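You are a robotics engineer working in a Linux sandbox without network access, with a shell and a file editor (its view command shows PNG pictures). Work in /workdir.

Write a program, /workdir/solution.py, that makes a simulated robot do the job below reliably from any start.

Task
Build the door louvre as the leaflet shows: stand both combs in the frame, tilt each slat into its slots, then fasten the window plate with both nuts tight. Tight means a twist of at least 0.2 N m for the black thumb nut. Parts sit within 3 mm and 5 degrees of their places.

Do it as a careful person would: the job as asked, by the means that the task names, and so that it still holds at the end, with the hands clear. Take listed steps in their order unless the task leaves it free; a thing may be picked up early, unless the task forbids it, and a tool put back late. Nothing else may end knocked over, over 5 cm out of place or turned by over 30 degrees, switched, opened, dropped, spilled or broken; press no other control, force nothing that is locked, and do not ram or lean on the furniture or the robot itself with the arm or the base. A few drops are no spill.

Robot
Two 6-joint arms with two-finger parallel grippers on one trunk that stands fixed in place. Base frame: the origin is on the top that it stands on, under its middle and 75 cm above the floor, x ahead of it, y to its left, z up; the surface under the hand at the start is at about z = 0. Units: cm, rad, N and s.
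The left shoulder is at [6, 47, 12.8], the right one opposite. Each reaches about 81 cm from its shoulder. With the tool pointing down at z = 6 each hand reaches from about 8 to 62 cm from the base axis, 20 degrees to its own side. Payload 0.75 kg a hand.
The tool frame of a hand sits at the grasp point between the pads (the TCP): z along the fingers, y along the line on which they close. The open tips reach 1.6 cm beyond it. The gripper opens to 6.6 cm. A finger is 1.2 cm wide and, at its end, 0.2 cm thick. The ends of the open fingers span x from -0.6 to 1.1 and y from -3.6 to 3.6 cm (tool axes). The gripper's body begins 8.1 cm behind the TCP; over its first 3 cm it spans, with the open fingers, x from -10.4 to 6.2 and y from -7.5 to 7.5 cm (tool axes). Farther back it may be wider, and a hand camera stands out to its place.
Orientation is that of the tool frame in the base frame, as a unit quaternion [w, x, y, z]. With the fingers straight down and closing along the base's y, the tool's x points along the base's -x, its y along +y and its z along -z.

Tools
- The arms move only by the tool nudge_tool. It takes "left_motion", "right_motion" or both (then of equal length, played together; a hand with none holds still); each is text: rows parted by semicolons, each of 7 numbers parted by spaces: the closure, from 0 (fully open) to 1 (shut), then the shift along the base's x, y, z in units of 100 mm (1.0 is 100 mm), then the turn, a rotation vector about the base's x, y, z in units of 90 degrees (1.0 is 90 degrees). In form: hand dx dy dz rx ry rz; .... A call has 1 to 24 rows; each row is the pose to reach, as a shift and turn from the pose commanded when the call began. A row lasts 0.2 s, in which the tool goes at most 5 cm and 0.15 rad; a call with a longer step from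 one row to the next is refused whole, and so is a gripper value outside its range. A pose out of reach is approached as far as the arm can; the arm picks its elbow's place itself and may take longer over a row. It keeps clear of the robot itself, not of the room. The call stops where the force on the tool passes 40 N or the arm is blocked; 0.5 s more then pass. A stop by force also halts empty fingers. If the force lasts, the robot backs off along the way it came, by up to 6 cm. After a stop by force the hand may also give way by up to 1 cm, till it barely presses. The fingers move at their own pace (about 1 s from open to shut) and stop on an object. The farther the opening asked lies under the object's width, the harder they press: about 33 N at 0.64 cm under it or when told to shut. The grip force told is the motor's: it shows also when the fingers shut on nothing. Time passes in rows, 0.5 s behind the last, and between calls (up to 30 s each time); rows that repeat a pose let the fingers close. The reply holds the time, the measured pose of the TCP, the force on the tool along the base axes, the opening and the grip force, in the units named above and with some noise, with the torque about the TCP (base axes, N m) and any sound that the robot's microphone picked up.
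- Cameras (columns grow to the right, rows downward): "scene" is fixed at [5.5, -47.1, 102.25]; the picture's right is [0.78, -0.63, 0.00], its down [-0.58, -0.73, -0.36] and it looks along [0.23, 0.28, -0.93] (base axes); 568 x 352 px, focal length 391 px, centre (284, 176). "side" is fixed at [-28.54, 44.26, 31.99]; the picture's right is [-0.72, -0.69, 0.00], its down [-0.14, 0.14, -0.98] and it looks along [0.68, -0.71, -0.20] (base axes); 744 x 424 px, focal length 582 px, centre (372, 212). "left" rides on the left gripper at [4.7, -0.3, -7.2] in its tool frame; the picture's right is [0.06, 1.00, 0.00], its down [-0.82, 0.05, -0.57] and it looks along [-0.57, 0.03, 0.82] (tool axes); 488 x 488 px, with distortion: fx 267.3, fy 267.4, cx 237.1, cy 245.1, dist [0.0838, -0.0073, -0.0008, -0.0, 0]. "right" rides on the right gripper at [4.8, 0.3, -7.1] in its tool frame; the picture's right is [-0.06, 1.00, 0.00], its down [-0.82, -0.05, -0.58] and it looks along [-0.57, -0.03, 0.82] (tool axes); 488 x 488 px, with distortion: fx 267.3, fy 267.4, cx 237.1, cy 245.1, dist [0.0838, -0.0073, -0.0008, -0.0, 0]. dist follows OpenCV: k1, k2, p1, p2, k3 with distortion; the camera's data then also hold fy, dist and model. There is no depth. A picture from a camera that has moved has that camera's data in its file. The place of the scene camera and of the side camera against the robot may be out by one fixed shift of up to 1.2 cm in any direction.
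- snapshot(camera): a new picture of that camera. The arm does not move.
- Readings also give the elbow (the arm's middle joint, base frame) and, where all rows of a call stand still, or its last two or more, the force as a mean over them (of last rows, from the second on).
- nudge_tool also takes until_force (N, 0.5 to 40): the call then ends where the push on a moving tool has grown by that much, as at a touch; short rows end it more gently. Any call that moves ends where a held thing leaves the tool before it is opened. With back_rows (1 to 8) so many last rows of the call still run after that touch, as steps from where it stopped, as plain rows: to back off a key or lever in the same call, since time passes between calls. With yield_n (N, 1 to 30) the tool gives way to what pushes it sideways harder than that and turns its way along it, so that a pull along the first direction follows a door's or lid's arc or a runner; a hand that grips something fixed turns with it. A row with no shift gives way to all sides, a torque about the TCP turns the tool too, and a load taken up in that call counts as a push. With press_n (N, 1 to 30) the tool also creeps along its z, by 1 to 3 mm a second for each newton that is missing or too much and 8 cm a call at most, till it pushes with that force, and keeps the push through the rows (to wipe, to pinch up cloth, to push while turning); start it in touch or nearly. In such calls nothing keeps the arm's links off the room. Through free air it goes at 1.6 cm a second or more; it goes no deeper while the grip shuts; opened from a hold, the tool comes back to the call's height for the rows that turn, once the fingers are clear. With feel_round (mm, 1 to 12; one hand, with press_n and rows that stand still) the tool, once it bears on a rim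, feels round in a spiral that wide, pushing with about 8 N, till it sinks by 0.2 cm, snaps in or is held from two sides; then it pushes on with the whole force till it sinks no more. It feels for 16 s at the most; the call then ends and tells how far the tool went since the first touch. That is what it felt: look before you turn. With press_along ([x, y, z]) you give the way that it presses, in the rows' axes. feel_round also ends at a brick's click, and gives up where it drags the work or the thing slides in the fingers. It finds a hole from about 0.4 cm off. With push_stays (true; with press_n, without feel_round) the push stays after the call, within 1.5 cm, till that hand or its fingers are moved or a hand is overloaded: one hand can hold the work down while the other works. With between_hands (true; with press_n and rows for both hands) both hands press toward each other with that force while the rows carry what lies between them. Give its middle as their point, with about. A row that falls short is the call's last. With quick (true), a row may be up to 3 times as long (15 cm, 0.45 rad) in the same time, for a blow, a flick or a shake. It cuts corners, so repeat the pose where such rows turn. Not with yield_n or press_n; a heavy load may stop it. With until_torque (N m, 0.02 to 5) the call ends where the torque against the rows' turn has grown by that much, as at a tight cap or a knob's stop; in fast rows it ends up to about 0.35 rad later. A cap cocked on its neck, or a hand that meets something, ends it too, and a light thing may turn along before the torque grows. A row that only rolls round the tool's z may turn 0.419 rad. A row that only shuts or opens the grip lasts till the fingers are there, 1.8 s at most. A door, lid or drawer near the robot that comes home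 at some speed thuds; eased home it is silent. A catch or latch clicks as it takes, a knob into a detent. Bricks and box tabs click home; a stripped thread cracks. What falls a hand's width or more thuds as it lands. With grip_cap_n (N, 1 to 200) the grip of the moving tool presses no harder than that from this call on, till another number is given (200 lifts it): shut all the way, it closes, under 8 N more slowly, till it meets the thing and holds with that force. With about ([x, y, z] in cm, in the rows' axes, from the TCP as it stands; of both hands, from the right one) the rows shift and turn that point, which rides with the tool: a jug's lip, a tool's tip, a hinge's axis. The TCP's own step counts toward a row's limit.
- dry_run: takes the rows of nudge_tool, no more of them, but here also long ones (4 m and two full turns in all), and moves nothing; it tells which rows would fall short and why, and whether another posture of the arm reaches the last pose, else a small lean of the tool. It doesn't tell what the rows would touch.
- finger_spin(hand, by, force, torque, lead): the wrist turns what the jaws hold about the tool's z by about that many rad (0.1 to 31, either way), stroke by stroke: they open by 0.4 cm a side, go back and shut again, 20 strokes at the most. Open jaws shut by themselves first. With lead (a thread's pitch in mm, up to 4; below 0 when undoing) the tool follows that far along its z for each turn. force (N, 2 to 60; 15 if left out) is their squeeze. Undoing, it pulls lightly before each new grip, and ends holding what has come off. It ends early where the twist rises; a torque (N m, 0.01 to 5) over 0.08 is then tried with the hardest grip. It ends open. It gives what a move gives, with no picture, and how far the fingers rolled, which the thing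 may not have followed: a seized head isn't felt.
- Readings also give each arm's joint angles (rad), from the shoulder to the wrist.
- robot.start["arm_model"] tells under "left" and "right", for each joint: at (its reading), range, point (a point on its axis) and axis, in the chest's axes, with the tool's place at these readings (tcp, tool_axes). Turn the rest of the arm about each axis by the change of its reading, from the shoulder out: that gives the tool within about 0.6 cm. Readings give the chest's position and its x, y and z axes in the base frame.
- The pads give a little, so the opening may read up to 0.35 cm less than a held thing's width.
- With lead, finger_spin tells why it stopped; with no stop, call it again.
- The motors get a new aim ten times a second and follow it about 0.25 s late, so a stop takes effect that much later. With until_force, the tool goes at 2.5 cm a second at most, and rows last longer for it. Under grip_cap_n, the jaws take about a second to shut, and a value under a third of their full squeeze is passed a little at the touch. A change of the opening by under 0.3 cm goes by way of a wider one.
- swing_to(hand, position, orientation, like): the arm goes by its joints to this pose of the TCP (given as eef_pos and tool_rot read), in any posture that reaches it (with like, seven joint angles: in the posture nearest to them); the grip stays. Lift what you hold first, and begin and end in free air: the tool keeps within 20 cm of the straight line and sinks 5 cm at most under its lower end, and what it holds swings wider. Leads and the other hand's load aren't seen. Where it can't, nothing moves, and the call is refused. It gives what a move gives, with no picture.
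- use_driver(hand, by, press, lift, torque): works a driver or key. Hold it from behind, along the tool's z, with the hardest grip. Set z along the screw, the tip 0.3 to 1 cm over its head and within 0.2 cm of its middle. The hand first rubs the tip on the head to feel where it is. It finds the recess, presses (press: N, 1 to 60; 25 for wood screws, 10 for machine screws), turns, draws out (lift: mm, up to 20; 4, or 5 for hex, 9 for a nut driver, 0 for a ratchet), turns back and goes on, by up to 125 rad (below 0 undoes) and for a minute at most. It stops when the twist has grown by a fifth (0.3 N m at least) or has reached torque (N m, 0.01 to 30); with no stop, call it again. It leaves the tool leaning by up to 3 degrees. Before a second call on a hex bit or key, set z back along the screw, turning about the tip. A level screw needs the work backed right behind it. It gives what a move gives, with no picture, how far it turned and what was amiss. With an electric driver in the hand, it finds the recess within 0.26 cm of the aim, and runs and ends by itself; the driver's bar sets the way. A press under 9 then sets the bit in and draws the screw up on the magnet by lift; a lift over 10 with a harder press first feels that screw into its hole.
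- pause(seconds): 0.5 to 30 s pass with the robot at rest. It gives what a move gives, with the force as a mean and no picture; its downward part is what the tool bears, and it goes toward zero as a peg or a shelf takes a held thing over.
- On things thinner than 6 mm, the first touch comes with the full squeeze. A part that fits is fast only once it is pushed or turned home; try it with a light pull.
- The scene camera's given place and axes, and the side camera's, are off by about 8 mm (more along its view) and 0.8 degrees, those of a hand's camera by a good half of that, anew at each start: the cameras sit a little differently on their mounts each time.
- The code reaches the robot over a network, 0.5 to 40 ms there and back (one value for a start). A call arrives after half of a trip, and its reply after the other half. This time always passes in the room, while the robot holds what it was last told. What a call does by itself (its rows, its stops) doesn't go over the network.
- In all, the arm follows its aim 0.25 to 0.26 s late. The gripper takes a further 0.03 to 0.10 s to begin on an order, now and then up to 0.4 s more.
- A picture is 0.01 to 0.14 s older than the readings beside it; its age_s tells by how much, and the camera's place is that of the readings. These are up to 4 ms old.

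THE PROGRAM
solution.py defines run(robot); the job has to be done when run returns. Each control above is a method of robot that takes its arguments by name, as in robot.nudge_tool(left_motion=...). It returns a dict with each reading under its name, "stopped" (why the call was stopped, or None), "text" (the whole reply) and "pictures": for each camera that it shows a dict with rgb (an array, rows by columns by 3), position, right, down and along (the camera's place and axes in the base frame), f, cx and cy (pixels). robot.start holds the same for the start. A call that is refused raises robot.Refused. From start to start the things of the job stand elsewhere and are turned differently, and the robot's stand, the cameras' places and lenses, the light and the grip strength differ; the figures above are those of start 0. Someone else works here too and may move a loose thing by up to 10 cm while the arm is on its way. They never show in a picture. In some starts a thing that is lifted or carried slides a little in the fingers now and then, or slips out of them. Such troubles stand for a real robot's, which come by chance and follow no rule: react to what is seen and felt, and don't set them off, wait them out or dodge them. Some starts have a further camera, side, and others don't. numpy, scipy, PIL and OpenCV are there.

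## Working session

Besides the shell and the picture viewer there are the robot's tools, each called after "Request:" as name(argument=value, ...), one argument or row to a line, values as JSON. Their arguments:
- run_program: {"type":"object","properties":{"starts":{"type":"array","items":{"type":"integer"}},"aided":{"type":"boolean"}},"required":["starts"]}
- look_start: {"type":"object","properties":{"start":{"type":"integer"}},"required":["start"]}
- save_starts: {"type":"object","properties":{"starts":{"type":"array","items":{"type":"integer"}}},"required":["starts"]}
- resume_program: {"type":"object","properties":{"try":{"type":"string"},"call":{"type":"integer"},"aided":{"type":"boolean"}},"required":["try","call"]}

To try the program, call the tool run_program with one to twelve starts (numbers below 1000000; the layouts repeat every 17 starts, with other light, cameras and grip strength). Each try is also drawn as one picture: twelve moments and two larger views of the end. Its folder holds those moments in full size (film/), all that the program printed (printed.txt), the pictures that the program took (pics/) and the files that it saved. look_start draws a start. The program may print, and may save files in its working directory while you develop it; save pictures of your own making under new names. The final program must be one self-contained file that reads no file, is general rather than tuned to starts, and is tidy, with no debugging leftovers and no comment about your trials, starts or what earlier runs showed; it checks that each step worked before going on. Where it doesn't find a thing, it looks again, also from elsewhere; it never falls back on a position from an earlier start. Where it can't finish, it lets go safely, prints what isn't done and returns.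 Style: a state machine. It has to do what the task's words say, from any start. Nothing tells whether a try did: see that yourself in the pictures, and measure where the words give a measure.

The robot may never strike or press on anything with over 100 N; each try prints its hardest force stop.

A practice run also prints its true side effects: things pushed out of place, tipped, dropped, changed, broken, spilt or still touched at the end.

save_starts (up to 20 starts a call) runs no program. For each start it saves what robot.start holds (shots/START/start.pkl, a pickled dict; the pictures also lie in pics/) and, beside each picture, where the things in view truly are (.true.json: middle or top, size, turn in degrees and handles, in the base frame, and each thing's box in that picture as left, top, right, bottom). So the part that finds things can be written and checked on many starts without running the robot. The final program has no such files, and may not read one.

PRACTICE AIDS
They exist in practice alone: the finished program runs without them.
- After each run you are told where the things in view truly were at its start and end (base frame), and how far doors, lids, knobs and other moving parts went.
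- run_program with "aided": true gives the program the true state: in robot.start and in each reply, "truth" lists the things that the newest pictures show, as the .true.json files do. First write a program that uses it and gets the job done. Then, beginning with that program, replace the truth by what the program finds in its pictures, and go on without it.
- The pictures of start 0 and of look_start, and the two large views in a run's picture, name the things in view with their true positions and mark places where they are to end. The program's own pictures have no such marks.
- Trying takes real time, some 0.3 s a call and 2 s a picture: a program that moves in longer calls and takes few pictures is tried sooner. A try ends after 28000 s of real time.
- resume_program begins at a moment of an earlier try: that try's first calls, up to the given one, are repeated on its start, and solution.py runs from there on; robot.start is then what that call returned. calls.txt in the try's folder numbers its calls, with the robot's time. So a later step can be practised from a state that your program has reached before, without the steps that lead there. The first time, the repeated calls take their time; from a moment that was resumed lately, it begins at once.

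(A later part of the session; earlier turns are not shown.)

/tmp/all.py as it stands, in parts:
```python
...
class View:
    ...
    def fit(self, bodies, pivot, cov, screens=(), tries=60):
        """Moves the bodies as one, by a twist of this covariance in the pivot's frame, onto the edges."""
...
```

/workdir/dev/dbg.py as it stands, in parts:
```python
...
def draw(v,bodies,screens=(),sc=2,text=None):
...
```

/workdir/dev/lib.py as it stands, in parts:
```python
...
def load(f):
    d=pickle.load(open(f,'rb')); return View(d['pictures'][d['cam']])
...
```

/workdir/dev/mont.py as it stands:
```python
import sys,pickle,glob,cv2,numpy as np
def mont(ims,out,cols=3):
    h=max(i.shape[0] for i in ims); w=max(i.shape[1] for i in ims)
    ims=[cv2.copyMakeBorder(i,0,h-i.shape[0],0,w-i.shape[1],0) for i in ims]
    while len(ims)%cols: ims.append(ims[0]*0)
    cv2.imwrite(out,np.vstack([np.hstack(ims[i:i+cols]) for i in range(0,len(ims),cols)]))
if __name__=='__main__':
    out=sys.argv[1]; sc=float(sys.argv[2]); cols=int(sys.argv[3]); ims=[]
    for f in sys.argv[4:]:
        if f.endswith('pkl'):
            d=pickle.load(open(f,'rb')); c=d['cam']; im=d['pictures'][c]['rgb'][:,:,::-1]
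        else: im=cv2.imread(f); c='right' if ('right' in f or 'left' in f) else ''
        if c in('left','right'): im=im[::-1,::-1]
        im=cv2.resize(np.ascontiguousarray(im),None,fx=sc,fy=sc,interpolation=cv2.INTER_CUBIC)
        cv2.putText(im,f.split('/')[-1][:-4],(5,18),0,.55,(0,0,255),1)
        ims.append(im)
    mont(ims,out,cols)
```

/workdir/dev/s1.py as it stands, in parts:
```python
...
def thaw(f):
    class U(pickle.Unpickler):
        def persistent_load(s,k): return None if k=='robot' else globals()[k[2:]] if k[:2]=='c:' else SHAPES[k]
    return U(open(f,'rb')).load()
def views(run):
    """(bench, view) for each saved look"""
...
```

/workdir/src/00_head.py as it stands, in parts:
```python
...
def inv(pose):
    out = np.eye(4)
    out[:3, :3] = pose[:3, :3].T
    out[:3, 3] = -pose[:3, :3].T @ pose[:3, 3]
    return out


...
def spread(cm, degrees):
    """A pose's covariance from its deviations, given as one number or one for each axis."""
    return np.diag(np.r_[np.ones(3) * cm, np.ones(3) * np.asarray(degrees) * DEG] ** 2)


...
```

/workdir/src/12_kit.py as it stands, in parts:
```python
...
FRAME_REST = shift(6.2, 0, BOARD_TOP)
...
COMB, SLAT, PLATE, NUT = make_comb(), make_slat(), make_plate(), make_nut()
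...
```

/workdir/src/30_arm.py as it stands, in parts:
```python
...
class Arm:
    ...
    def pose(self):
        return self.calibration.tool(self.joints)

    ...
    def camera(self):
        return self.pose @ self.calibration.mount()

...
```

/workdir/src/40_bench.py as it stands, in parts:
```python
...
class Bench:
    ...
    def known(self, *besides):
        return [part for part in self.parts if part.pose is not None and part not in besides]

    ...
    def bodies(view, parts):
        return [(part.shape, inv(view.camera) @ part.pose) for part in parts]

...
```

```bash
cd /workdir; sed -n '/== search call 331/,$p' runs/012_start0/printed.txt | cut -c1-220 | head -150
```

```text
== search call 331 t 487 real 901 steps left 2
 332 488.9 move  r [-0.04 -0.08 -0.06  0.11 -0.05  0.1 ] F [2.3 2.3 0.3] w 6.54
 332 488.9 move  l [-0.1   0.08 -0.28  0.21  0.4  -0.1 ] F [0.2 0.  0. ] w 6.58
 333       look  r 0.81 1144 [-0.04 -0.03  0.01 -0.05  0.01 -0.06]
           find    ['0.89 [ 18.9 -15.1   1. ] 0', '0.80 [ 17.2 -10.4   1. ] 0', '0.80 [ 19.  -15.1   1. ] 6', '0.73 [ 17.2 -10.4   1.1] 3']
== pick call 333 t 489 real 908 steps left 2
== picks call 333 t 489 real 908 steps left 2
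 334 494.7 move  r [-0.11 -0.07 -0.08 -0.24  0.03 -0.28] F [ 0.3 -0.6  1.5] w 6.54
 334 494.7 move  l [-0.07  0.01  0.21 -0.35 -0.07 -0.06] F [-0.7  0.1 -1.6] w 6.58
 335       look  r 0.84 1204 [ 0.02 -0.06  0.03 -0.15 -0.09  0.12]
           find    ['0.90 [ 18.9 -15.1   1. ] 0', '0.83 [ 18.9 -15.1   0.9] 2', '0.47 [ 35.  -25.4   2.2] 30', '0.46 [ 29.7 -22.7   2.5] 40']
 336 501.2 move  r [ 0.08 -0.07  0.08 -0.02  0.13  0.34] F [0.  0.1 1.2] w 3.84
 337 502.4 grip  r [-0.01 -0.03 -0.11 -0.23 -0.   -0.  ] F [-0.5 -0.1  2.8] w 2.41
 338 503.7 move  r [ 0.06  0.13  0.07  0.04 -0.07  0.08] F [-0.2  0.6 -2.5] w 2.41
== carry_on call 338 t 504 real 931 steps left 2
== thread call 338 t 504 real 931 steps left 2
 339 505.7 move  r [-0.03 -0.03  0.26  0.28 -0.15  0.01] F [-3.9 -3.2 -0.6] w 2.41
 339 505.7 move  l [ 0.07 -0.03 -0.17 -0.02 -0.18 -0.1 ] F [ 1.  -0.6  2. ] w 6.58
 340       look  r 0.89 609 [ 0.03 -0.04 -0.03 -0.03 -0.13 -0.05]
           frame           [-0.06 -0.02  0.04 -0.03 -0.   -0.19] tot [-0.04 -0.    0.03 -0.07  0.04 -0.24]
           meas    0.73 30 [ 0.04 -0.09 -0.11 -0.98  0.08 -0.  ]
 341 507.2 move  r [-0.02  0.06  0.    0.05 -0.03  0.21] F [0.2 0.6 0.5] w 2.41
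 342 512.5 push  r [ 0.18  0.21 -0.15  0.28 -0.26  0.09] F [ 6.1  5.5 -0.5] w 2.41
 343 513.5 push  r [ 0.02  0.01  0.16  0.05  0.19 -0.02] F [-5.3 -4.9  1.2] w 2.41
== tighten call 343 t 514 real 959 steps left 2
  SAYS 344 finger_spin fingers rolled: 11.973 | strokes: 7 | stopped= None
 344 609.5 spin  r [   0.37    0.07   -0.98    0.42    0.55 -104.93] F [2.5 1.9 0. ] w 6.6
 345 611.3 push  r [ 0.28  0.26  1.29  1.22 -1.38  0.04] F [ 0.8  0.5 -1.2] w 6.6
== check call 345 t 611 real 1168 steps left 2
 347 615.6 move  r [ 0.08 -0.01 -0.21 -0.26 -0.04 -0.08] F [2.4 3.4 0.9] w 6.6
 347 615.6 move  l [-0.18  0.02  0.11 -0.36 -0.07 -0.08] F [ 0.2  0.1 -0.9] w 6.58
 348       look  r 0.89 763 [ 0.1   0.18  0.03  0.11  0.1  -0.23]
           frame           [ 0.25  0.04  0.05 -0.02  0.01  0.36] tot [ 0.21  0.03  0.08 -0.09  0.04  0.12]
           meas    0.78 49 [ 0.01 -0.05  0.28 -0.02  0.17 -0.  ]
           meas    0.79 50 [-0.02 -0.06 -0.36 -0.06  0.1  -0.  ]
   TRUTH black thumb nut [0.1 0.1 0.1] -84.0 0   seen [-0.02 -0.06  0.34 -0.06  0.1  -0.  ]
== regrip call 348 t 616 real 1175 steps left 2
 349 617.9 move  r [ 0.04  0.07  0.23  0.28 -0.38  0.2 ] F [0.8 0.1 1. ] w 3.6
 350 619.1 move  r [-0.12 -0.    0.04  0.16 -0.03  0.08] F [0.4 0.7 0.8] w 3.6
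== tighten call 350 t 619 real 1178 steps left 2
  SAYS 351 finger_spin fingers rolled: 13.788 | strokes: 7 | stopped= None
 351 692.6 spin  r [ -0.01   0.25  -0.76  -1.47   0.57 -67.9 ] F [-0.8 -0.7 -0.1] w 5.87
 352 694.4 push  r [ 0.42  0.35  1.19  0.98 -1.21 -0.36] F [-0.2  1.5 -1.9] w 5.87
== check call 352 t 694 real 1331 steps left 2
 354 697.7 move  r [ 0.02  0.   -0.18 -0.14  0.07 -0.08] F [2.6 3.6 0.7] w 6.56
 354 697.7 move  l [-0.02  0.14 -0.19  0.22  0.17  0.02] F [0.6 0.4 0.7] w 6.58
 355       look  r 0.87 740 [ 0.12 -0.04 -0.1   0.23  0.   -0.12]
           frame           [ 0.  0.  0. -0.  0.  0.] tot [ 0.21  0.03  0.08 -0.09  0.04  0.12]
           meas    0.63 40 [-0.01 -0.03 -0.07  0.01  0.01  0.  ]
           meas    0.25 16 [ 0.01 -0.02  0.12  0.02 -0.01 -0.  ]
   TRUTH black thumb nut [-0.   0.1 -0.1] 178.0 0   seen None
Setback in check: the part is not in its seat
== recover call 355 t 698 real 1336 steps left 2
== search call 355 t 698 real 1336 steps left 2
 356 699.5 move  r [-0.04 -0.01  0.16  0.   -0.25 -0.13] F [-4.  -3.1 -0.7] w 6.56
 356 699.5 move  l [ 0.02  0.04 -0.14  0.21 -0.06 -0.21] F [-1.7  2.1 -2. ] w 6.58
 357       look  r 0.89 964 [ 0.14 -0.05 -0.05  0.08 -0.07  0.01]
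           find    ['0.76 [ 42.4 -12.6   7.3] 6', '0.75 [ 42.5 -12.6   7.1] 0', '0.74 [55.9 -1.5  1.4] 57', '0.41 [55.1 -7.5  1.5] 52']
== pick call 357 t 700 real 1341 steps left 2
== check call 357 t 700 real 1341 steps left 2
 358 703.2 move  r [-0.12  0.08 -0.11  0.09  0.3   0.26] F [2.4 3.5 1.3] w 6.56
 358 703.2 move  l [-0.05 -0.06  0.2  -0.36 -0.18 -0.18] F [ 1.   0.1 -2. ] w 6.58
 359       look  r 0.87 712 [ 0.12 -0.04 -0.08  0.18 -0.15 -0.06]
           frame           [ 0.  0.  0. -0.  0.  0.] tot [ 0.21  0.03  0.08 -0.09  0.04  0.12]
           meas    0.57 36 [-0.   -0.07 -0.08  0.06  0.    0.  ]
           meas    0.19 12 [ 0.    0.02  0.1  -0.01 -0.02 -0.  ]
   TRUTH black thumb nut [-0.   0.1 -0.1] 178.0 0   seen None
Setback in check: the part is not in its seat
== recover call 359 t 703 real 1345 steps left 2
== search call 359 t 703 real 1345 steps left 2
 360 704.8 move  r [ 0.12 -0.24  0.06 -0.05 -0.25 -0.11] F [-2.8 -2.1 -1.2] w 6.56
 360 704.8 move  l [-0.01 -0.28  0.03 -0.49 -0.19 -0.09] F [-0.5  1.4 -0.2] w 6.58
 361       look  r 0.87 898 [ 0.14 -0.04  0.01  0.12 -0.14 -0.01]
           find    ['0.58 [56.  -0.1  1.4] 57', '0.43 [56.1  0.   1.4] 123', '0.23 [44.3  4.6  2.4] 130']
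 362 708.5 move  r [-0.2   0.25  0.16  0.47  0.06  0.12] F [-4.3 -4.2 -2.3] w 6.56
 362 708.5 move  l [ 0.12 -0.01  0.09 -0.04 -0.55 -0.13] F [ 2.6 -2.3  0.6] w 6.58
 363       look  r 0.66 161 [ 0.01 -0.06  0.1  -0.11 -0.16  0.32]
           find    ['0.62 [56.4 -0.8  1.4] 51', '0.57 [47.5 19.5  1.1] 136', '0.47 [55.2 -7.7  1.4] 51', '0.45 [56.5 -0.8  1.3] 129']
 364 713.0 move  r [ 0.06 -0.22 -0.14  0.05  0.24  0.08] F [4.1 2.1 1.5] w 6.56
 364 713.0 move  l [-0.11 -0.04 -0.26 -0.03  0.05 -0.11] F [-2.3  1.4 -1.3] w 6.58
 365       look  r 0.85 656 [ 0.02 -0.1  -0.05 -0.17  0.18 -0.3 ]
           find    []
 366 717.9 move  r [-0.12  0.27  0.05  0.34 -0.08  0.26] F [-3.5 -4.7 -1.1] w 6.56
 366 717.9 move  l [-0.02 -0.05  0.08 -0.41 -0.05 -0.25] F [ 1.3 -1.6  1.3] w 6.58
 367       look  r 0.83 216 [ 0.12 -0.14 -0.   -0.01 -0.13 -0.05]
           find    ['0.54 [55.4 -7.8  1.4] 42', '0.54 [55.4 -7.8  1.4] 42', '0.37 [ 36.1 -12.3   2.5] 71', '0.33 [51.5  1.   1.2] 39']
 368 723.1 move  r [-0.06  0.01 -0.01 -0.08  0.04  0.01] F [2.2 2.8 0.8] w 6.56
 368 723.1 move  l [ 0.01 -0.01 -0.13  0.2  -0.07  0.02] F [-1.6  2.4 -1. ] w 6.58
 369       look  r 0.83 904 [-0.09 -0.1  -0.06  0.08  0.24 -0.08]
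           find    ['0.46 [ 42.8 -12.5   7. ] 9', '0.24 [ 43.1 -12.4   7.6] 131']
 370 727.9 move  r [-0.18  0.03 -0.01 -0.28  0.04 -0.04] F [-0.7 -3.4 -0.9] w 6.56
 370 727.9 move  l [ 0.02 -0.07  0.15 -0.32 -0.07  0.1 ] F [ 2.1 -1.3  0.8] w 6.58
 371       look  r 0.78 160 [-0.03 -0.03  0.08 -0.11  0.05  0.03]
           find    ['0.49 [40.6 -0.5  2.6] 37', '0.45 [40.8  5.5  2.4] 37', '0.40 [40.8 11.5  2.4] 37', '0.39 [40.6 -0.7  2.5] 38']
 372 733.2 move  r [-0.01  0.08  0.02  0.15  0.17  0.01] F [-0.1  1.9  1.4] w 6.56
 372 733.2 move  l [ 0.    0.06 -0.19  0.2  -0.07  0.13] F [-3.1  3.6 -1.9] w 6.58
 373       look  r 0.74 1084 [-0.02 -0.    0.07  0.07 -0.07  0.01]
           find    ['0.65 [ 35.5 -26.1   2.5] 45', '0.61 [ 35.5 -22.3   2.5] 44', '0.61 [ 17.  -11.4   2.4] 8', '0.61 [ 17.  -11.4   2.4] 9']
 374 738.6 move  l [-0.04  0.17  0.1  -0.18  0.07  0.46] F [-4.6  3.1 -2. ] w 6.58
 374 738.6 move  r [-0.03 -0.13 -0.31 -0.32  0.19 -0.01] F [-2.  -0.9 -0.9] w 6.56
 375       look  l 0.96 23 [ 0.06  0.05  0.03 -0.1   0.11  0.01]
           find    ['0.49 [42.6 20.2  1.3] 86', '0.45 [42.8 20.2  1.3] 93', '0.10 [53.3  2.9  1.4] 57', '0.07 [44.8  6.8  2.6] 64']
 376 743.2 move  l [ 0.19 -0.09  0.01 -0.22 -0.6  -0.1 ] F [ 3.1 -3.1  1.4] w 6.58
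 376 743.2 move  r [ 0.06 -0.07  0.26  0.14 -0.27  0.22] F [ 0.6  0.7 -1.1] w 6.56
 377       look  l 0.96 27 [ 0.08  0.02  0.02 -0.07  0.12  0.08]
           find    []
 378 749.8 move  r [-0.04 -0.33 -0.01 -0.14  0.08 -0.19] F [-3.2 -0.5 -0.5] w 6.56
 378 749.8 move  l [-0.05 -0.15  0.12 -0.36 -0.07 -0.07] F [ 2.2 -2.   1.2] w 6.58
 379       look  r 0.73 166 [-0.07 -0.03  0.01 -0.04  0.13 -0.21]
           find    ['0.47 [ 44.8 -34.2   7.4] 51', '0.35 [ 54.6 -63.7   1.6] 55', '0.28 [ 41.1 -38.7   7.3] 61', '0.21 [ 47.5 -37.5   2.6] 99']
 380 755.3 move  r [ 0.11 -0.03  0.12 -0.01 -0.06 -0.11] F [ 1.8 -0.7  1.3] w 6.56
 380 755.3 move  l [-0.03  0.01 -0.3   0.33  0.17 -0.33] F [-1.4 -0.1  0.8] w 6.58
 381       look  r 0.81 229 [-0.08 -0.13  0.02 -0.03  0.15 -0.13]
           find    ['0.52 [ 46.9 -37.6   2.6] 112', '0.38 [ 47.6 -37.5   1.7] 179', '0.35 [ 44.2 -34.1   7.4] 52', '0.23 [ 44.  -33.8   7.3] 132']
 382 759.1 move  l [ 0.06  0.03  0.19 -0.2  -0.34 -0.11] F [ 0.6 -2.6  1.3] w 6.58
 382 759.1 move  r [-0.06 -0.01 -0.26 -0.32  0.41 -0.02] F [-1.5 -2.  -1.2] w 6.56
 383       look  l 0.94 47 [ 0.06  0.1   0.12 -0.05  0.2   0.  ]
           find    ['0.32 [40.4 12.6  2.6] 38', '0.30 [40.6 12.5  2.5] 37', '0.19 [37.1 20.2  1.3] 95']
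 384 765.2 move  r [-0.01  0.04  0.11  0.14 -0.43  0.11] F [0.7 0.5 0.6] w 6.56
 384 765.2 move  l [-0.14  0.03 -0.22  0.2   0.28  0.13] F [-2.8  1.7 -0.6] w 6.58
 385       look  r 0.84 783 [-0.06 -0.09  0.01  0.05  0.09 -0.03]
           find    ['0.78 [ 42.  -43.2   2.5] 36', '0.77 [ 41.8 -43.2   2.6] 38', '0.68 [ 42.  -51.5   2.5] 36', '0.61 [ 41.9 -51.5   2.5] 140']
== pick call 385 t 765 real 1462 steps left 2
== picks call 385 t 765 real 1462 steps left 2
 386 770.8 move  r [ 0.03  0.1   0.16  0.43 -0.58 -0.08] F [-4.4  0.2  0.7] w 6.56
 386 770.8 move  l [ 0.06 -0.1   0.26 -0.58 -0.19  0.05] F [-0.1 -1.2 -0.7] w 6.58
 387       look  r 0.61 119 [-0.1   0.02 -0.04  0.03 -0.02  0.03]
           find    ['0.25 [ 47.9 -38.2   2.5] 106', '0.07 [ 36.4 -36.5   2.4] 125']
Setback in pick: the part is not where it was
== recover call 387 t 771 real 1472 steps left 2
== search call 387 t 771 real 1472 steps left 2
 388 777.2 move  r [-0.04 -0.11 -0.17 -0.37  0.41 -0.15] F [3.1 0.4 1.1] w 6.56
 388 777.2 move  l [ 0.11 -0.01 -0.18  0.21 -0.06 -0.09] F [ 0.6 -0.2  0.3] w 6.58
 389       look  r 0.90 313 [-0.13  0.07 -0.09  0.15  0.23 -0.05]
           find    ['0.57 [ 45.7 -38.4   7.4] 70', '0.51 [ 37.2 -38.4   7.5] 68', '0.49 [ 40.3 -28.5   7.4] 131', '0.41 [ 40.3 -33.9   7.4] 52']
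 390 783.5 move  r [ 0.01  0.08 -0.05  0.05 -0.06 -0.02] F [-2.5 -0.1 -0.7] w 6.56
 390 783.5 move  l [-0.04  0.03  0.05 -0.13 -0.07 -0.08] F [ 2.2 -3.1  0.6] w 6.58
 391       look  r 0.86 185 [-0.09 -0.01 -0.1  -0.07  0.12 -0.2 ]
           find    ['0.57 [ 45.  -32.6   7.2] 129', '0.43 [ 42.9 -34.2   7.5] 50', '0.40 [ 45.  -32.6   7.5] 50', '0.31 [ 42.9 -34.3   7.3] 128']
 392 788.5 move  r [-0.02  0.06  0.05  0.06 -0.1  -0.27] F [2.9 0.  1.3] w 6.56
 392 788.5 move  l [ 0.02 -0.12  0.03 -0.36 -0.18 -0.2 ] F [-1.8  1.7 -0.3] w 6.58
 393       look  r 0.85 304 [-0.06 -0.1  -0.01 -0.02  0.14 -0.16]
           find    ['0.33 [ 36.3 -37.4   2.6] 103', '0.24 [ 44.  -30.8   7.4] 46', '0.18 [ 31.2 -27.4   2.4] 133']
 394 792.9 move  r [-0.11  0.07  0.16  0.04 -0.11  0.26] F [-3.7 -2.7 -0.7] w 6.56
 394 792.9 move  l [-0.02 -0.08 -0.1   0.32  0.16 -0.19] F [-1.   3.   0.1] w 6.58
 395       look  r 0.82 597 [ 0.06 -0.09 -0.   -0.07  0.09 -0.17]
           find    ['0.74 [ 42.4 -12.4   7.1] 0', '0.73 [ 42.4 -12.5   7.3] 0', '0.30 [ 45.2 -16.3   7.5] 123', '0.13 [42.7 -8.4  2.3] 35']
== pick call 395 t 793 real 1512 steps left 2
== check call 395 t 793 real 1512 steps left 2
 396 800.3 move  r [ 0.    0.02 -0.07 -0.02 -0.03  0.37] F [3.  2.3 1.2] w 6.56
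```

```bash
cd /workdir/runs/012_start0; ls d3[3-9]*.jpg d4*.jpg | tr '\n' ' '; python3 ../../dev/mont.py /workdir/v/a.png 0.85 2 d355.jpg d359.jpg d404.jpg d436.jpg
```

```text
d331.jpg d333.jpg d335.jpg d340.jpg d348.jpg d355.jpg d357.jpg d359.jpg d361.jpg d363.jpg d365.jpg d367.jpg d369.jpg d371.jpg d373.jpg d375.jpg d377.jpg d379.jpg d381.jpg d383.jpg d385.jpg d387.jpg d389.jpg d391.jpg d393.jpg d395.jpg d397.jpg d404.jpg d406.jpg d408.jpg d410.jpg d412.jpg d414.jpg d416.jpg d418.jpg d420.jpg d422.jpg d427.jpg d436.jpg d438.jpg d440.jpg d442.jpg d444.jpg d446.jpg d448.jpg d450.jpg d452.jpg d454.jpg d456.jpg d458.jpg d460.jpg d462.jpg d464.jpg d466.jpg d468.jpg d470.jpg d472.jpg d474.jpg d476.jpg d478.jpg d480.jpg d482.jpg d484.jpg d486.jpg d488.jpg d490.jpg d492.jpg d494.jpg d496.jpg d498.jpg 
```

View /workdir/v/a.png

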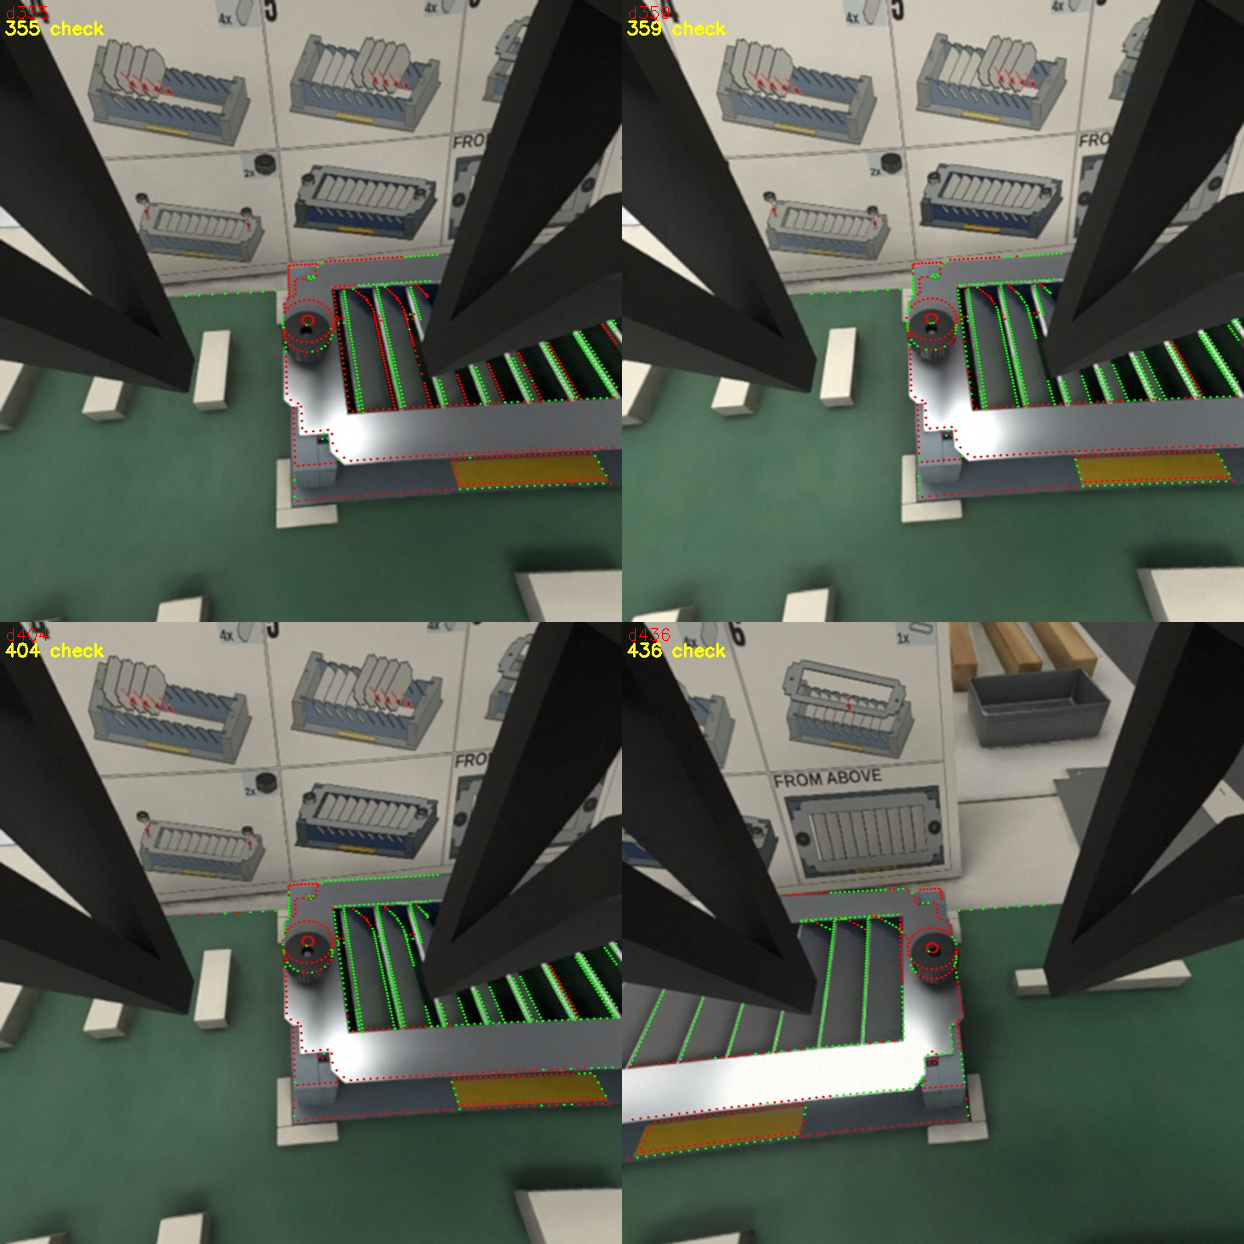

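```bash
cd /workdir/dev; cat lib.py | head -40; grep -h "frame  " ../runs/012_start0/printed.txt | cut -c28-150 | head -60
```

```text
import glob,pickle,time,sys,os
open('/tmp/all.py','w').write(''.join(open(_f).read() for _f in sorted(glob.glob('/workdir/src/*.py')))); exec(compile(open('/tmp/all.py').read(),'/tmp/all.py','exec'))
np.set_printoptions(linewidth=200,suppress=True,precision=2)
from mont import mont
def load(f):
    d=pickle.load(open(f,'rb')); return View(d['pictures'][d['cam']])
def draw(v,bodies,screens=(),sc=2,flip=True,text=None,im=None):
    if im is None:
        im=cv2.resize(np.clip(v.rgb[:,:,::-1],0,255).astype(np.uint8),None,fx=sc,fy=sc,interpolation=cv2.INTER_CUBIC)
        cs,_=cv2.findContours(cv2.resize(v.blocked,None,fx=sc,fy=sc,interpolation=cv2.INTER_NEAREST),cv2.RETR_LIST,cv2.CHAIN_APPROX_NONE)
        cv2.drawContours(im,cs,-1,(200,0,200),1)
    rows=v.outline(bodies,screens) if bodies else []
    if len(rows):
        px,n,_=v.linearise(rows,np.eye(4)); off=v.edge_offsets(px,n,2)
        for p,o,r in zip(px,off,rows):
            c=(0,255,0) if abs(o)<.5+r[6] else (0,0,255)
            cv2.circle(im,tuple(np.round(((p+.5)*sc-.5)*8).astype(int)),8,c,-1,cv2.LINE_AA,3)
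    if flip: im=np.ascontiguousarray(im[::-1,::-1])
    if text: cv2.putText(im,text,(5,18),0,.55,(0,255,255),1)
    return im
[ 0.03 -0.01  0.02  0.   -0.   -0.15] tot [ 0.03 -0.01  0.02  0.   -0.   -0.15]
[0.   0.   0.01 0.   0.   0.04] tot [ 0.03 -0.01  0.03  0.    0.   -0.11]
[-0.04  0.03 -0.03 -0.   -0.    0.1 ] tot [-0.01  0.02  0.   -0.    0.   -0.01]
[ 0.06 -0.06  0.02  0.   -0.    0.03] tot [ 0.05 -0.04  0.03  0.   -0.    0.02]
[-0.01  0.03  0.01  0.01 -0.01 -0.01] tot [ 0.04 -0.01  0.03  0.01 -0.01  0.01]
[ 0.01  0.03  0.01 -0.03 -0.02 -0.05] tot [ 0.04  0.02  0.04 -0.02 -0.02 -0.04]
[-0.   -0.04  0.    0.01 -0.    0.1 ] tot [ 0.04 -0.02  0.04 -0.01 -0.02  0.06]
[-0.    0.03  0.   -0.01  0.    0.  ] tot [ 0.04  0.01  0.04 -0.02 -0.02  0.07]
[-0.01  0.02 -0.01  0.02 -0.02 -0.06] tot [ 0.03  0.03  0.03  0.   -0.04  0.  ]
[-0.02 -0.01 -0.02 -0.06 -0.   -0.09] tot [ 0.    0.02  0.01 -0.06 -0.05 -0.09]
[ 0.03 -0.04  0.01  0.02 -0.02 -0.03] tot [ 0.04 -0.02  0.03 -0.04 -0.06 -0.12]
[-0.02  0.04  0.04 -0.07  0.02  0.01] tot [ 0.02  0.02  0.06 -0.11 -0.04 -0.11]
[-0.   -0.02 -0.01  0.02 -0.01  0.05] tot [ 0.02 -0.01  0.05 -0.08 -0.05 -0.06]
[ 0.01  0.01 -0.02  0.    0.02  0.02] tot [ 0.03  0.    0.04 -0.08 -0.02 -0.04]
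[ 0.02 -0.02 -0.06  0.02  0.   -0.07] tot [ 0.05 -0.01 -0.02 -0.06 -0.02 -0.11]
[-0.01  0.07  0.03 -0.02  0.    0.03] tot [ 0.04  0.05  0.01 -0.08 -0.01 -0.08]
[-0.02 -0.04  0.04  0.01  0.01 -0.  ] tot [ 0.02  0.02  0.06 -0.07 -0.   -0.08]
[ 0.    0.02 -0.03 -0.    0.01 -0.02] tot [ 0.03  0.03  0.03 -0.07  0.01 -0.1 ]
[ 0.   -0.03  0.05  0.01  0.01  0.03] tot [ 0.03  0.    0.08 -0.06  0.02 -0.07]
[ 0.01  0.03 -0.07  0.02 -0.   -0.02] tot [ 0.04  0.03  0.01 -0.05  0.02 -0.09]
[-0.03 -0.03  0.03  0.01  0.    0.11] tot [ 0.01  0.    0.04 -0.04  0.02  0.02]
[-0.    0.02 -0.01  0.    0.01 -0.13] tot [ 0.01  0.02  0.03 -0.04  0.03 -0.11]
[ 0.04 -0.03  0.03  0.01  0.01  0.  ] tot [ 0.05 -0.01  0.06 -0.03  0.04 -0.11]
[-0.02  0.05 -0.04 -0.   -0.    0.12] tot [ 0.02  0.04  0.02 -0.04  0.04  0.01]
[ 0.   -0.03 -0.03 -0.    0.   -0.07] tot [ 0.02  0.02 -0.01 -0.04  0.04 -0.06]
[ 0.  0.  0.  0. -0.  0.] tot [ 0.02  0.02 -0.01 -0.04  0.04 -0.06]
[-0.06 -0.02  0.04 -0.03 -0.   -0.19] tot [-0.04 -0.    0.03 -0.07  0.04 -0.24]
[ 0.25  0.04  0.05 -0.02  0.01  0.36] tot [ 0.21  0.03  0.08 -0.09  0.04  0.12]
[ 0.  0.  0. -0.  0.  0.] tot [ 0.21  0.03  0.08 -0.09  0.04  0.12]
[ 0.  0.  0. -0.  0.  0.] tot [ 0.21  0.03  0.08 -0.09  0.04  0.12]
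[ 0.  0.  0. -0.  0.  0.] tot [ 0.21  0.03  0.08 -0.09  0.04  0.12]
[ 0.  0.  0. -0.  0.  0.] tot [ 0.21  0.03  0.08 -0.09  0.04  0.12]
[ 0.  0.  0. -0.  0.  0.] tot [ 0.21  0.03  0.08 -0.09  0.04  0.12]
[ 0.  0.  0. -0.  0.  0.] tot [ 0.21  0.03  0.08 -0.09  0.04  0.12]
[-0.08 -0.03  0.01  0.   -0.    0.25] tot [ 0.13  0.01  0.09 -0.09  0.04  0.37]
[ 0.  0.  0. -0. -0.  0.] tot [ 0.13  0.01  0.09 -0.09  0.04  0.37]
[ 0.  0.  0. -0. -0.  0.] tot [ 0.13  0.01  0.09 -0.09  0.04  0.37]
[ 0.  0.  0. -0. -0.  0.] tot [ 0.13  0.01  0.09 -0.09  0.04  0.37]
[ 0.  0.  0. -0. -0.  0.] tot [ 0.13  0.01  0.09 -0.09  0.04  0.37]
[ 0.  0.  0. -0. -0.  0.] tot [ 0.13  0.01  0.09 -0.09  0.04  0.37]
```

```bash
cd /workdir/runs/012_start0; ls | grep -v "^[dvs][0-9]" ; cat ../012_start13/printed.txt | sed -n '/== lay call 349/,/== search call 36[0-9]/p' | cut -c1-200; nproc; free -g
```

```text
calls.txt
film
film.png
pics
printed.txt
solution.py
== lay call 349 t 528 real 950 steps left 3
 350 531.3 move  r [-0.13 -0.15 -0.32 -0.12  0.01  0.08] F [-2.2 -1.4 -2.9] w 2.16
 350 531.3 move  l [ 0.13 -0.03 -0.03 -0.05 -0.13  0.13] F [-0.7 -0.5  0.7] w 6.59
 351       look  r 0.90 407 [-0.19  0.01  0.    0.1   0.13  0.16]
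           frame           [ 0.12 -0.02 -0.01  0.    0.   -0.13] tot [ 0.12  0.01 -0.02 -0.06  0.03 -0.03]
           meas    0.95 127 [ 0.   -0.1   0.03 -0.12 -0.36  0.06]
 352 532.8 move  r [ 0.09  0.04  0.18  0.45 -0.23  0.26] F [-0.2 -0.1 -0.5] w 2.16
 352 532.8 move  l [ 0.06  0.06  0.1  -0.05 -0.12  0.12] F [ 2.3 -2.2 -0.3] w 6.59
 353       look  r 0.87 302 [-0.03 -0.09  0.07 -0.12 -0.01  0.23]
           frame           [-0.03 -0.03 -0.01  0.02  0.   -0.31] tot [ 0.08 -0.01 -0.03 -0.05  0.04 -0.34]
           meas    0.97 128 [ 0.   -0.   -0.   -0.06  0.01 -0.01]
 354 534.4 move  r [ 0.1  -0.    0.01 -0.08  0.02  0.11] F [ 1.5 -0.1 -0.5] w 2.16
 355 539.8 push  r [ 0.27  0.05  0.18  0.06 -0.47 -0.06] F [ 2.4  1.9 -1.4] w 2.16
 356 541.1 push  r [ 0.2  -0.06  0.38  0.31 -0.4  -0.08] F [-0.8 -2.3  6.5] w 2.16
 357 542.1 grip  r [-0.07  0.06 -0.25 -0.08  0.24  0.32] F [ 0.3 -0.4  1.4] w 3.16
 358 543.4 push  r [ 0.19  0.25  0.33  0.27 -0.37 -0.06] F [ 1.2  0.2 -2.1] w 3.16
== check call 358 t 543 real 991 steps left 3
 359 546.6 move  r [ 0.08  0.14  0.3   0.29 -0.46  0.43] F [ 0.2  0.8 -2.2] w 6.56
 359 546.6 move  l [-0.11 -0.09 -0.03 -0.04 -0.12 -0.32] F [-1.4  3.1 -0.1] w 6.59
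 360       look  r 0.56 842 [-0.1  -0.05 -0.08 -0.09  0.18 -0.1 ]
           frame           [ 0.  0.  0.  0. -0. -0.] tot [ 0.08 -0.01 -0.03 -0.05  0.04 -0.34]
           meas    0.40 128 [ 0.03 -0.1   0.56 -0.77 -1.6  -0.  ]
           meas    0.52 164 [ 0.   -0.05  0.27  0.53 -2.24 -0.  ]
   TRUTH small window plate [0.3 0.  0.7] 89.0 3   seen None
Setback in check: the part is not in its seat
== recover call 360 t 547 real 997 steps left 3
== search call 360 t 547 real 997 steps left 3
2
               total        used        free      shared  buff/cache   available
Mem:               3           0           3           0           0           3
Swap:              0           0           0
```

```bash
cd /workdir/dev; cat > g1.py <<'EOF'
from s1 import *
D=np.array([1,1,1,57.3,57.3,57.3])
ims=[]
for name,get in views('012_start0'):
    if name not in ('v348r','v355r','v404r','v436r'): continue
    b,v=get(); arm=b.body.right
    parts=[b.frame]+[p for p in b.parts if p.fitted]
    fix=b.board.pose@FRAME_REST@inv(b.frame.pose)
    for p in parts: p.pose=fix@p.pose
    for p in b.parts:
        if p.shape is NUT and not p.fitted: p.pose=None
    still=b.known()
    f=v.fit(b.bodies(v,still),np.eye(4),spread(.3,.5),(),200)
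    print(name,'all',f.share,f.six*D,[ '%d/%d'%(m,n) for m,n in zip(f.matched,f.visible)])
    v.camera=v.camera@inv(f.pose)
    pivot=inv(v.camera)@b.frame.pose
    f=v.fit(b.bodies(v,parts),pivot,spread((.1,.1,.03),(.05,.05,.4)),b.bodies(v,b.known(*parts)),20)
    print('   frame',f.share,f.six*D,np.sqrt(np.diag(f.cov))*D,[ '%d/%d'%(m,n) for m,n in zip(f.matched,f.visible)])
    im=draw(v,b.bodies(v,still),sc=3)
    ims.append(im[500:1250,550:1464] if name!='v436r' else im[500:1250,100:1014])
mont(ims,'/workdir/v/a.png',2)
EOF
python3 g1.py
```

```text
v348r all 0.9042553191489362 [ 0.2   0.27  0.02  0.32 -0.13 -0.11] ['9/9', '147/181', '198/220', '24/28', '1/2', '92/93', '42/42', '83/84', '38/38', '29/30', '55/55', '30/47', '0/0', '17/17']
   frame 0.6712846347607053 [-0.01 -0.12  0.04 -0.   -0.   -0.32] [0.02 0.01 0.02 0.05 0.05 0.1 ] ['62/174', '121/214', '13/17', '0/0', '82/84', '35/38', '84/84', '25/38', '28/31', '34/55', '45/47', '0/0', '4/12']
v355r all 0.8667466986794717 [ 0.34  0.06 -0.03  0.08 -0.33 -0.53] ['8/8', '134/174', '170/214', '15/17', '0/0', '94/95', '41/43', '81/83', '42/42', '32/33', '57/57', '32/51', '0/0', '16/16']
   frame 0.39794419970631423 [ 0.13  0.08  0.01 -0.    0.    0.45] [0.02 0.02 0.02 0.05 0.05 0.14] ['44/159', '97/222', '0/0', '0/0', '43/63', '7/36', '47/64', '5/30', '1/25', '8/31', '16/34', '0/0', '3/17']
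v404r all 0.853416149068323 [ 0.29  0.05 -0.03 -0.1  -0.34 -0.47] ['7/8', '125/174', '171/214', '15/17', '0/0', '87/88', '39/39', '81/83', '38/39', '30/30', '54/54', '30/48', '0/0', '10/11']
   frame 0.38291605301914583 [ 0.08 -0.02  0.    0.    0.    0.17] [0.02 0.02 0.02 0.05 0.05 0.14] ['45/158', '83/222', '0/0', '0/0', '40/56', '9/34', '46/65', '1/30', '7/25', '7/41', '16/34', '0/0', '6/14']
v436r all 0.6443768996960486 [-0.23  0.44 -0.01  0.51  0.56 -0.71] ['0/8', '119/196', '149/219', '17/46', '0/18', '0/0', '0/0', '0/0', '15/16', '15/20', '13/13', '13/13', '41/67', '42/42', '0/0']
   frame 0.19667590027700832 [-0.09  0.03 -0.   -0.    0.   -0.02] [0.02 0.02 0.03 0.05 0.05 0.19] ['28/211', '53/210', '29/75', '7/52', '0/0', '0/3', '0/0', '0/17', '0/21', '8/14', '2/13', '7/65', '8/41', '0/0']
```

View /workdir/v/a.png

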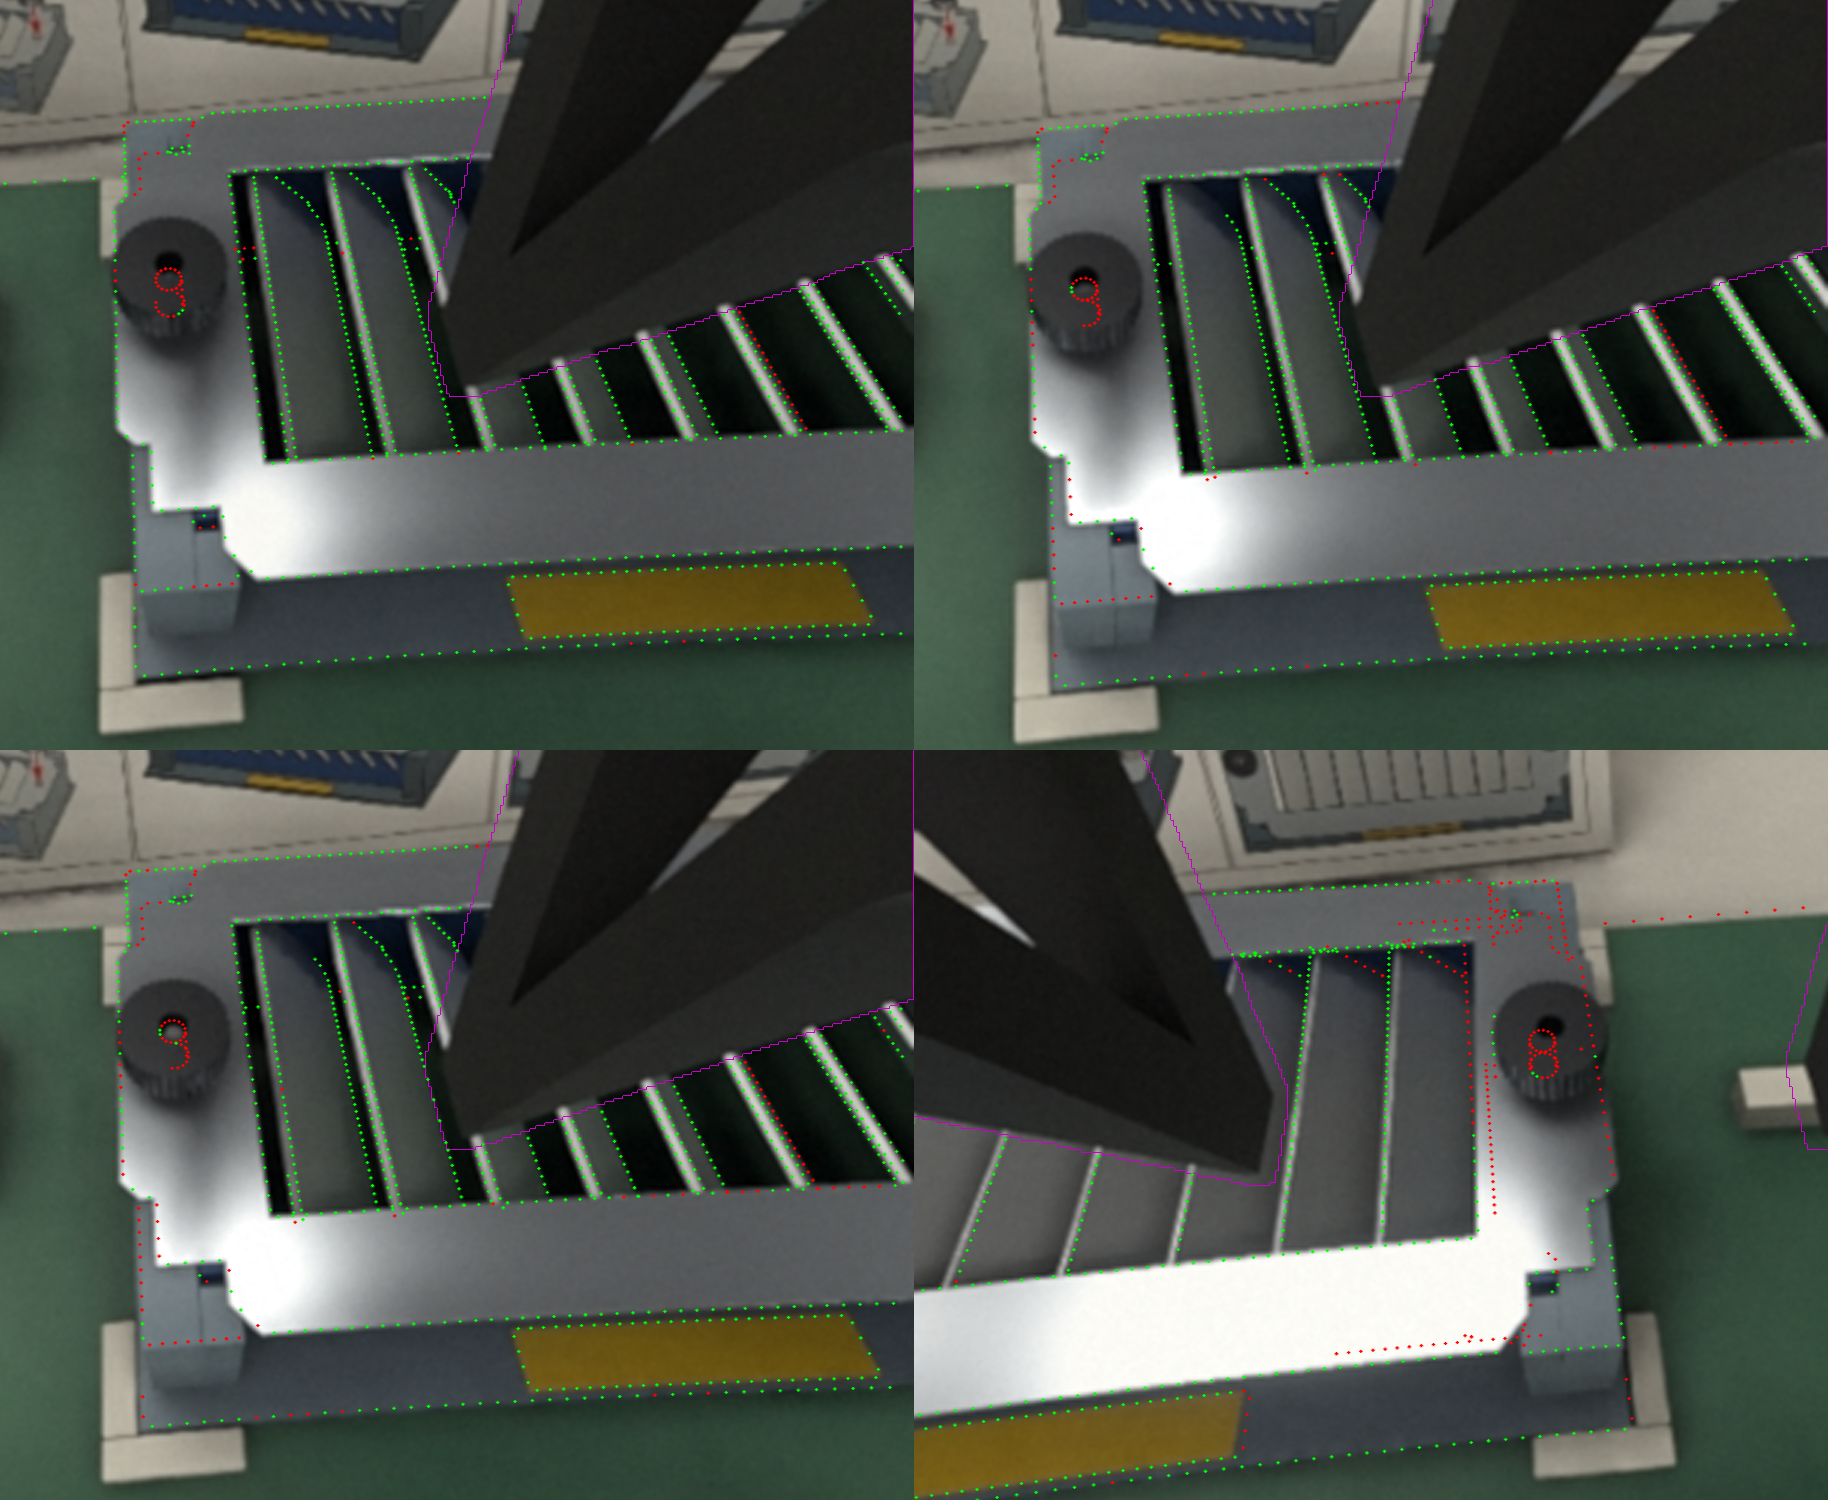

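```bash
cd /workdir/dev; cat > g2.py <<'EOF'
from s1 import *
for run in ('012_start0','012_start13'):
  for f in sorted(glob.glob('/workdir/runs/%s/v*r.pkl'%run))[::12]+glob.glob('/workdir/runs/%s/v35[13]r.pkl'%run):
    b=thaw(f)['bench']; R=b.frame.pose[:3,:3]; print(run,f[-9:],'%.1e'%np.abs(R@R.T-np.eye(3)).max())
EOF
python3 g2.py; python3 - <<'EOF'
import json,glob
for s in (0,13,5):
    f=glob.glob('/workdir/shots/%d/pics/*scene.true.json'%s)[0]
    T=json.load(open(f)); T=T if isinstance(T,list) else T.get('things',T)
    print(s)
    for t in T:
        if 'slat' in t['name'] or 'comb' in t['name']: continue
        print('  ',{k:v for k,v in t.items() if k!='box'})
EOF
```

```text
012_start0 v002r.pkl 5.0e-19
012_start0 v069r.pkl 3.3e-14
012_start0 v150r.pkl 2.7e-12
012_start0 v242r.pkl 1.8e-08
012_start0 v322r.pkl 1.2e-04
012_start0 v365r.pkl 9.3e-03
012_start0 v395r.pkl 9.3e-03
012_start0 v427r.pkl 9.3e-03
012_start0 v458r.pkl 2.7e-02
012_start0 v482r.pkl 2.7e-02
012_start0 v510r.pkl 2.7e-02
012_start0 v534r.pkl 2.7e-02
012_start0 v562r.pkl 2.7e-02
012_start0 v589r.pkl 2.7e-02
012_start13 v002r.pkl 7.0e-19
012_start13 v074r.pkl 3.6e-14
012_start13 v153r.pkl 8.9e-12
012_start13 v255r.pkl 2.0e-08
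012_start13 v344r.pkl 1.3e-04
012_start13 v376r.pkl 1.2e-03
012_start13 v406r.pkl 1.2e-03
012_start13 v436r.pkl 1.2e-03
012_start13 v460r.pkl 1.2e-03
012_start13 v489r.pkl 1.2e-03
012_start13 v518r.pkl 1.2e-03
012_start13 v351r.pkl 1.3e-04
012_start13 v353r.pkl 3.8e-04
0
   {'name': 'small window plate', 'centre': [36.2, -47.3, 2.8], 'size': [26.2, 12.4, 0.2], 'yaw': 0.0, 'tilt': 0, 'foot_top_z': [2.7, 2.9]}
   {'name': 'black thumb nut', 'centre': [17.2, -10.4, 0.8], 'size': [2.6, 2.6, 1.5], 'yaw': 161.0, 'tilt': 0, 'foot_top_z': [0.0, 1.5]}
   {'name': 'black thumb nut', 'centre': [18.9, -15.1, 0.8], 'size': [2.6, 2.6, 1.5], 'yaw': -77.0, 'tilt': 0, 'foot_top_z': [0.0, 1.5]}
   {'name': 'louvre frame', 'centre': [42.4, -24.5, 4.3], 'size': [26.2, 14.0, 6.1], 'yaw': -90.0, 'tilt': 0, 'foot_top_z': [1.2, 7.3]}
   {'name': 'green kitting board', 'centre': [36.2, -24.5, 1.4], 'size': [80.0, 29.0, 2.7], 'yaw': -90.0, 'tilt': 0, 'foot_top_z': [0.0, 2.7]}
13
   {'name': 'small window plate', 'centre': [36.2, -47.3, 2.8], 'size': [26.2, 12.4, 0.2], 'yaw': 0.0, 'tilt': 0, 'foot_top_z': [2.7, 2.9]}
   {'name': 'black thumb nut', 'centre': [20.7, -4.4, 1.2], 'size': [2.6, 2.6, 1.5], 'yaw': -68.0, 'tilt': 50, 'foot_top_z': [-0.7, 3.0]}
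   {'name': 'black thumb nut', 'centre': [20.6, -9.7, 1.0], 'size': [2.6, 2.6, 1.5], 'yaw': 57.0, 'tilt': 27, 'foot_top_z': [-0.4, 2.5]}
   {'name': 'louvre frame', 'centre': [42.4, -24.5, 4.3], 'size': [26.2, 14.0, 6.1], 'yaw': -90.0, 'tilt': 0, 'foot_top_z': [1.2, 7.3]}
   {'name': 'green kitting board', 'centre': [36.2, -24.5, 1.4], 'size': [80.0, 29.0, 2.7], 'yaw': -90.0, 'tilt': 0, 'foot_top_z': [0.0, 2.7]}
5
   {'name': 'small window plate', 'centre': [36.2, -47.3, 2.8], 'size': [26.2, 12.4, 0.2], 'yaw': 0.0, 'tilt': 0, 'foot_top_z': [2.7, 2.9]}
   {'name': 'black thumb nut', 'centre': [17.0, -23.6, 0.8], 'size': [2.6, 2.6, 1.5], 'yaw': -37.0, 'tilt': 0, 'foot_top_z': [0.0, 1.5]}
   {'name': 'black thumb nut', 'centre': [16.9, -34.7, 0.8], 'size': [2.6, 2.6, 1.5], 'yaw': 91.0, 'tilt': 0, 'foot_top_z': [0.0, 1.5]}
   {'name': 'louvre frame', 'centre': [42.4, -24.5, 4.3], 'size': [26.2, 14.0, 6.1], 'yaw': -90.0, 'tilt': 0, 'foot_top_z': [1.2, 7.3]}
   {'name': 'green kitting board', 'centre': [36.2, -24.5, 1.4], 'size': [80.0, 29.0, 2.7], 'yaw': -90.0, 'tilt': 0, 'foot_top_z': [0.0, 2.7]}
```

```bash
cd /workdir; python3 dev/mont.py v/b.png 1.3 2 shots/0/pics/*scene.png shots/0/pics/*side.png shots/13/pics/*scene.png shots/5/pics/*scene.png; ls shots
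```

```text
0
1
10
11
12
13
14
15
16
2
3
4
5
6
7
8
9
```

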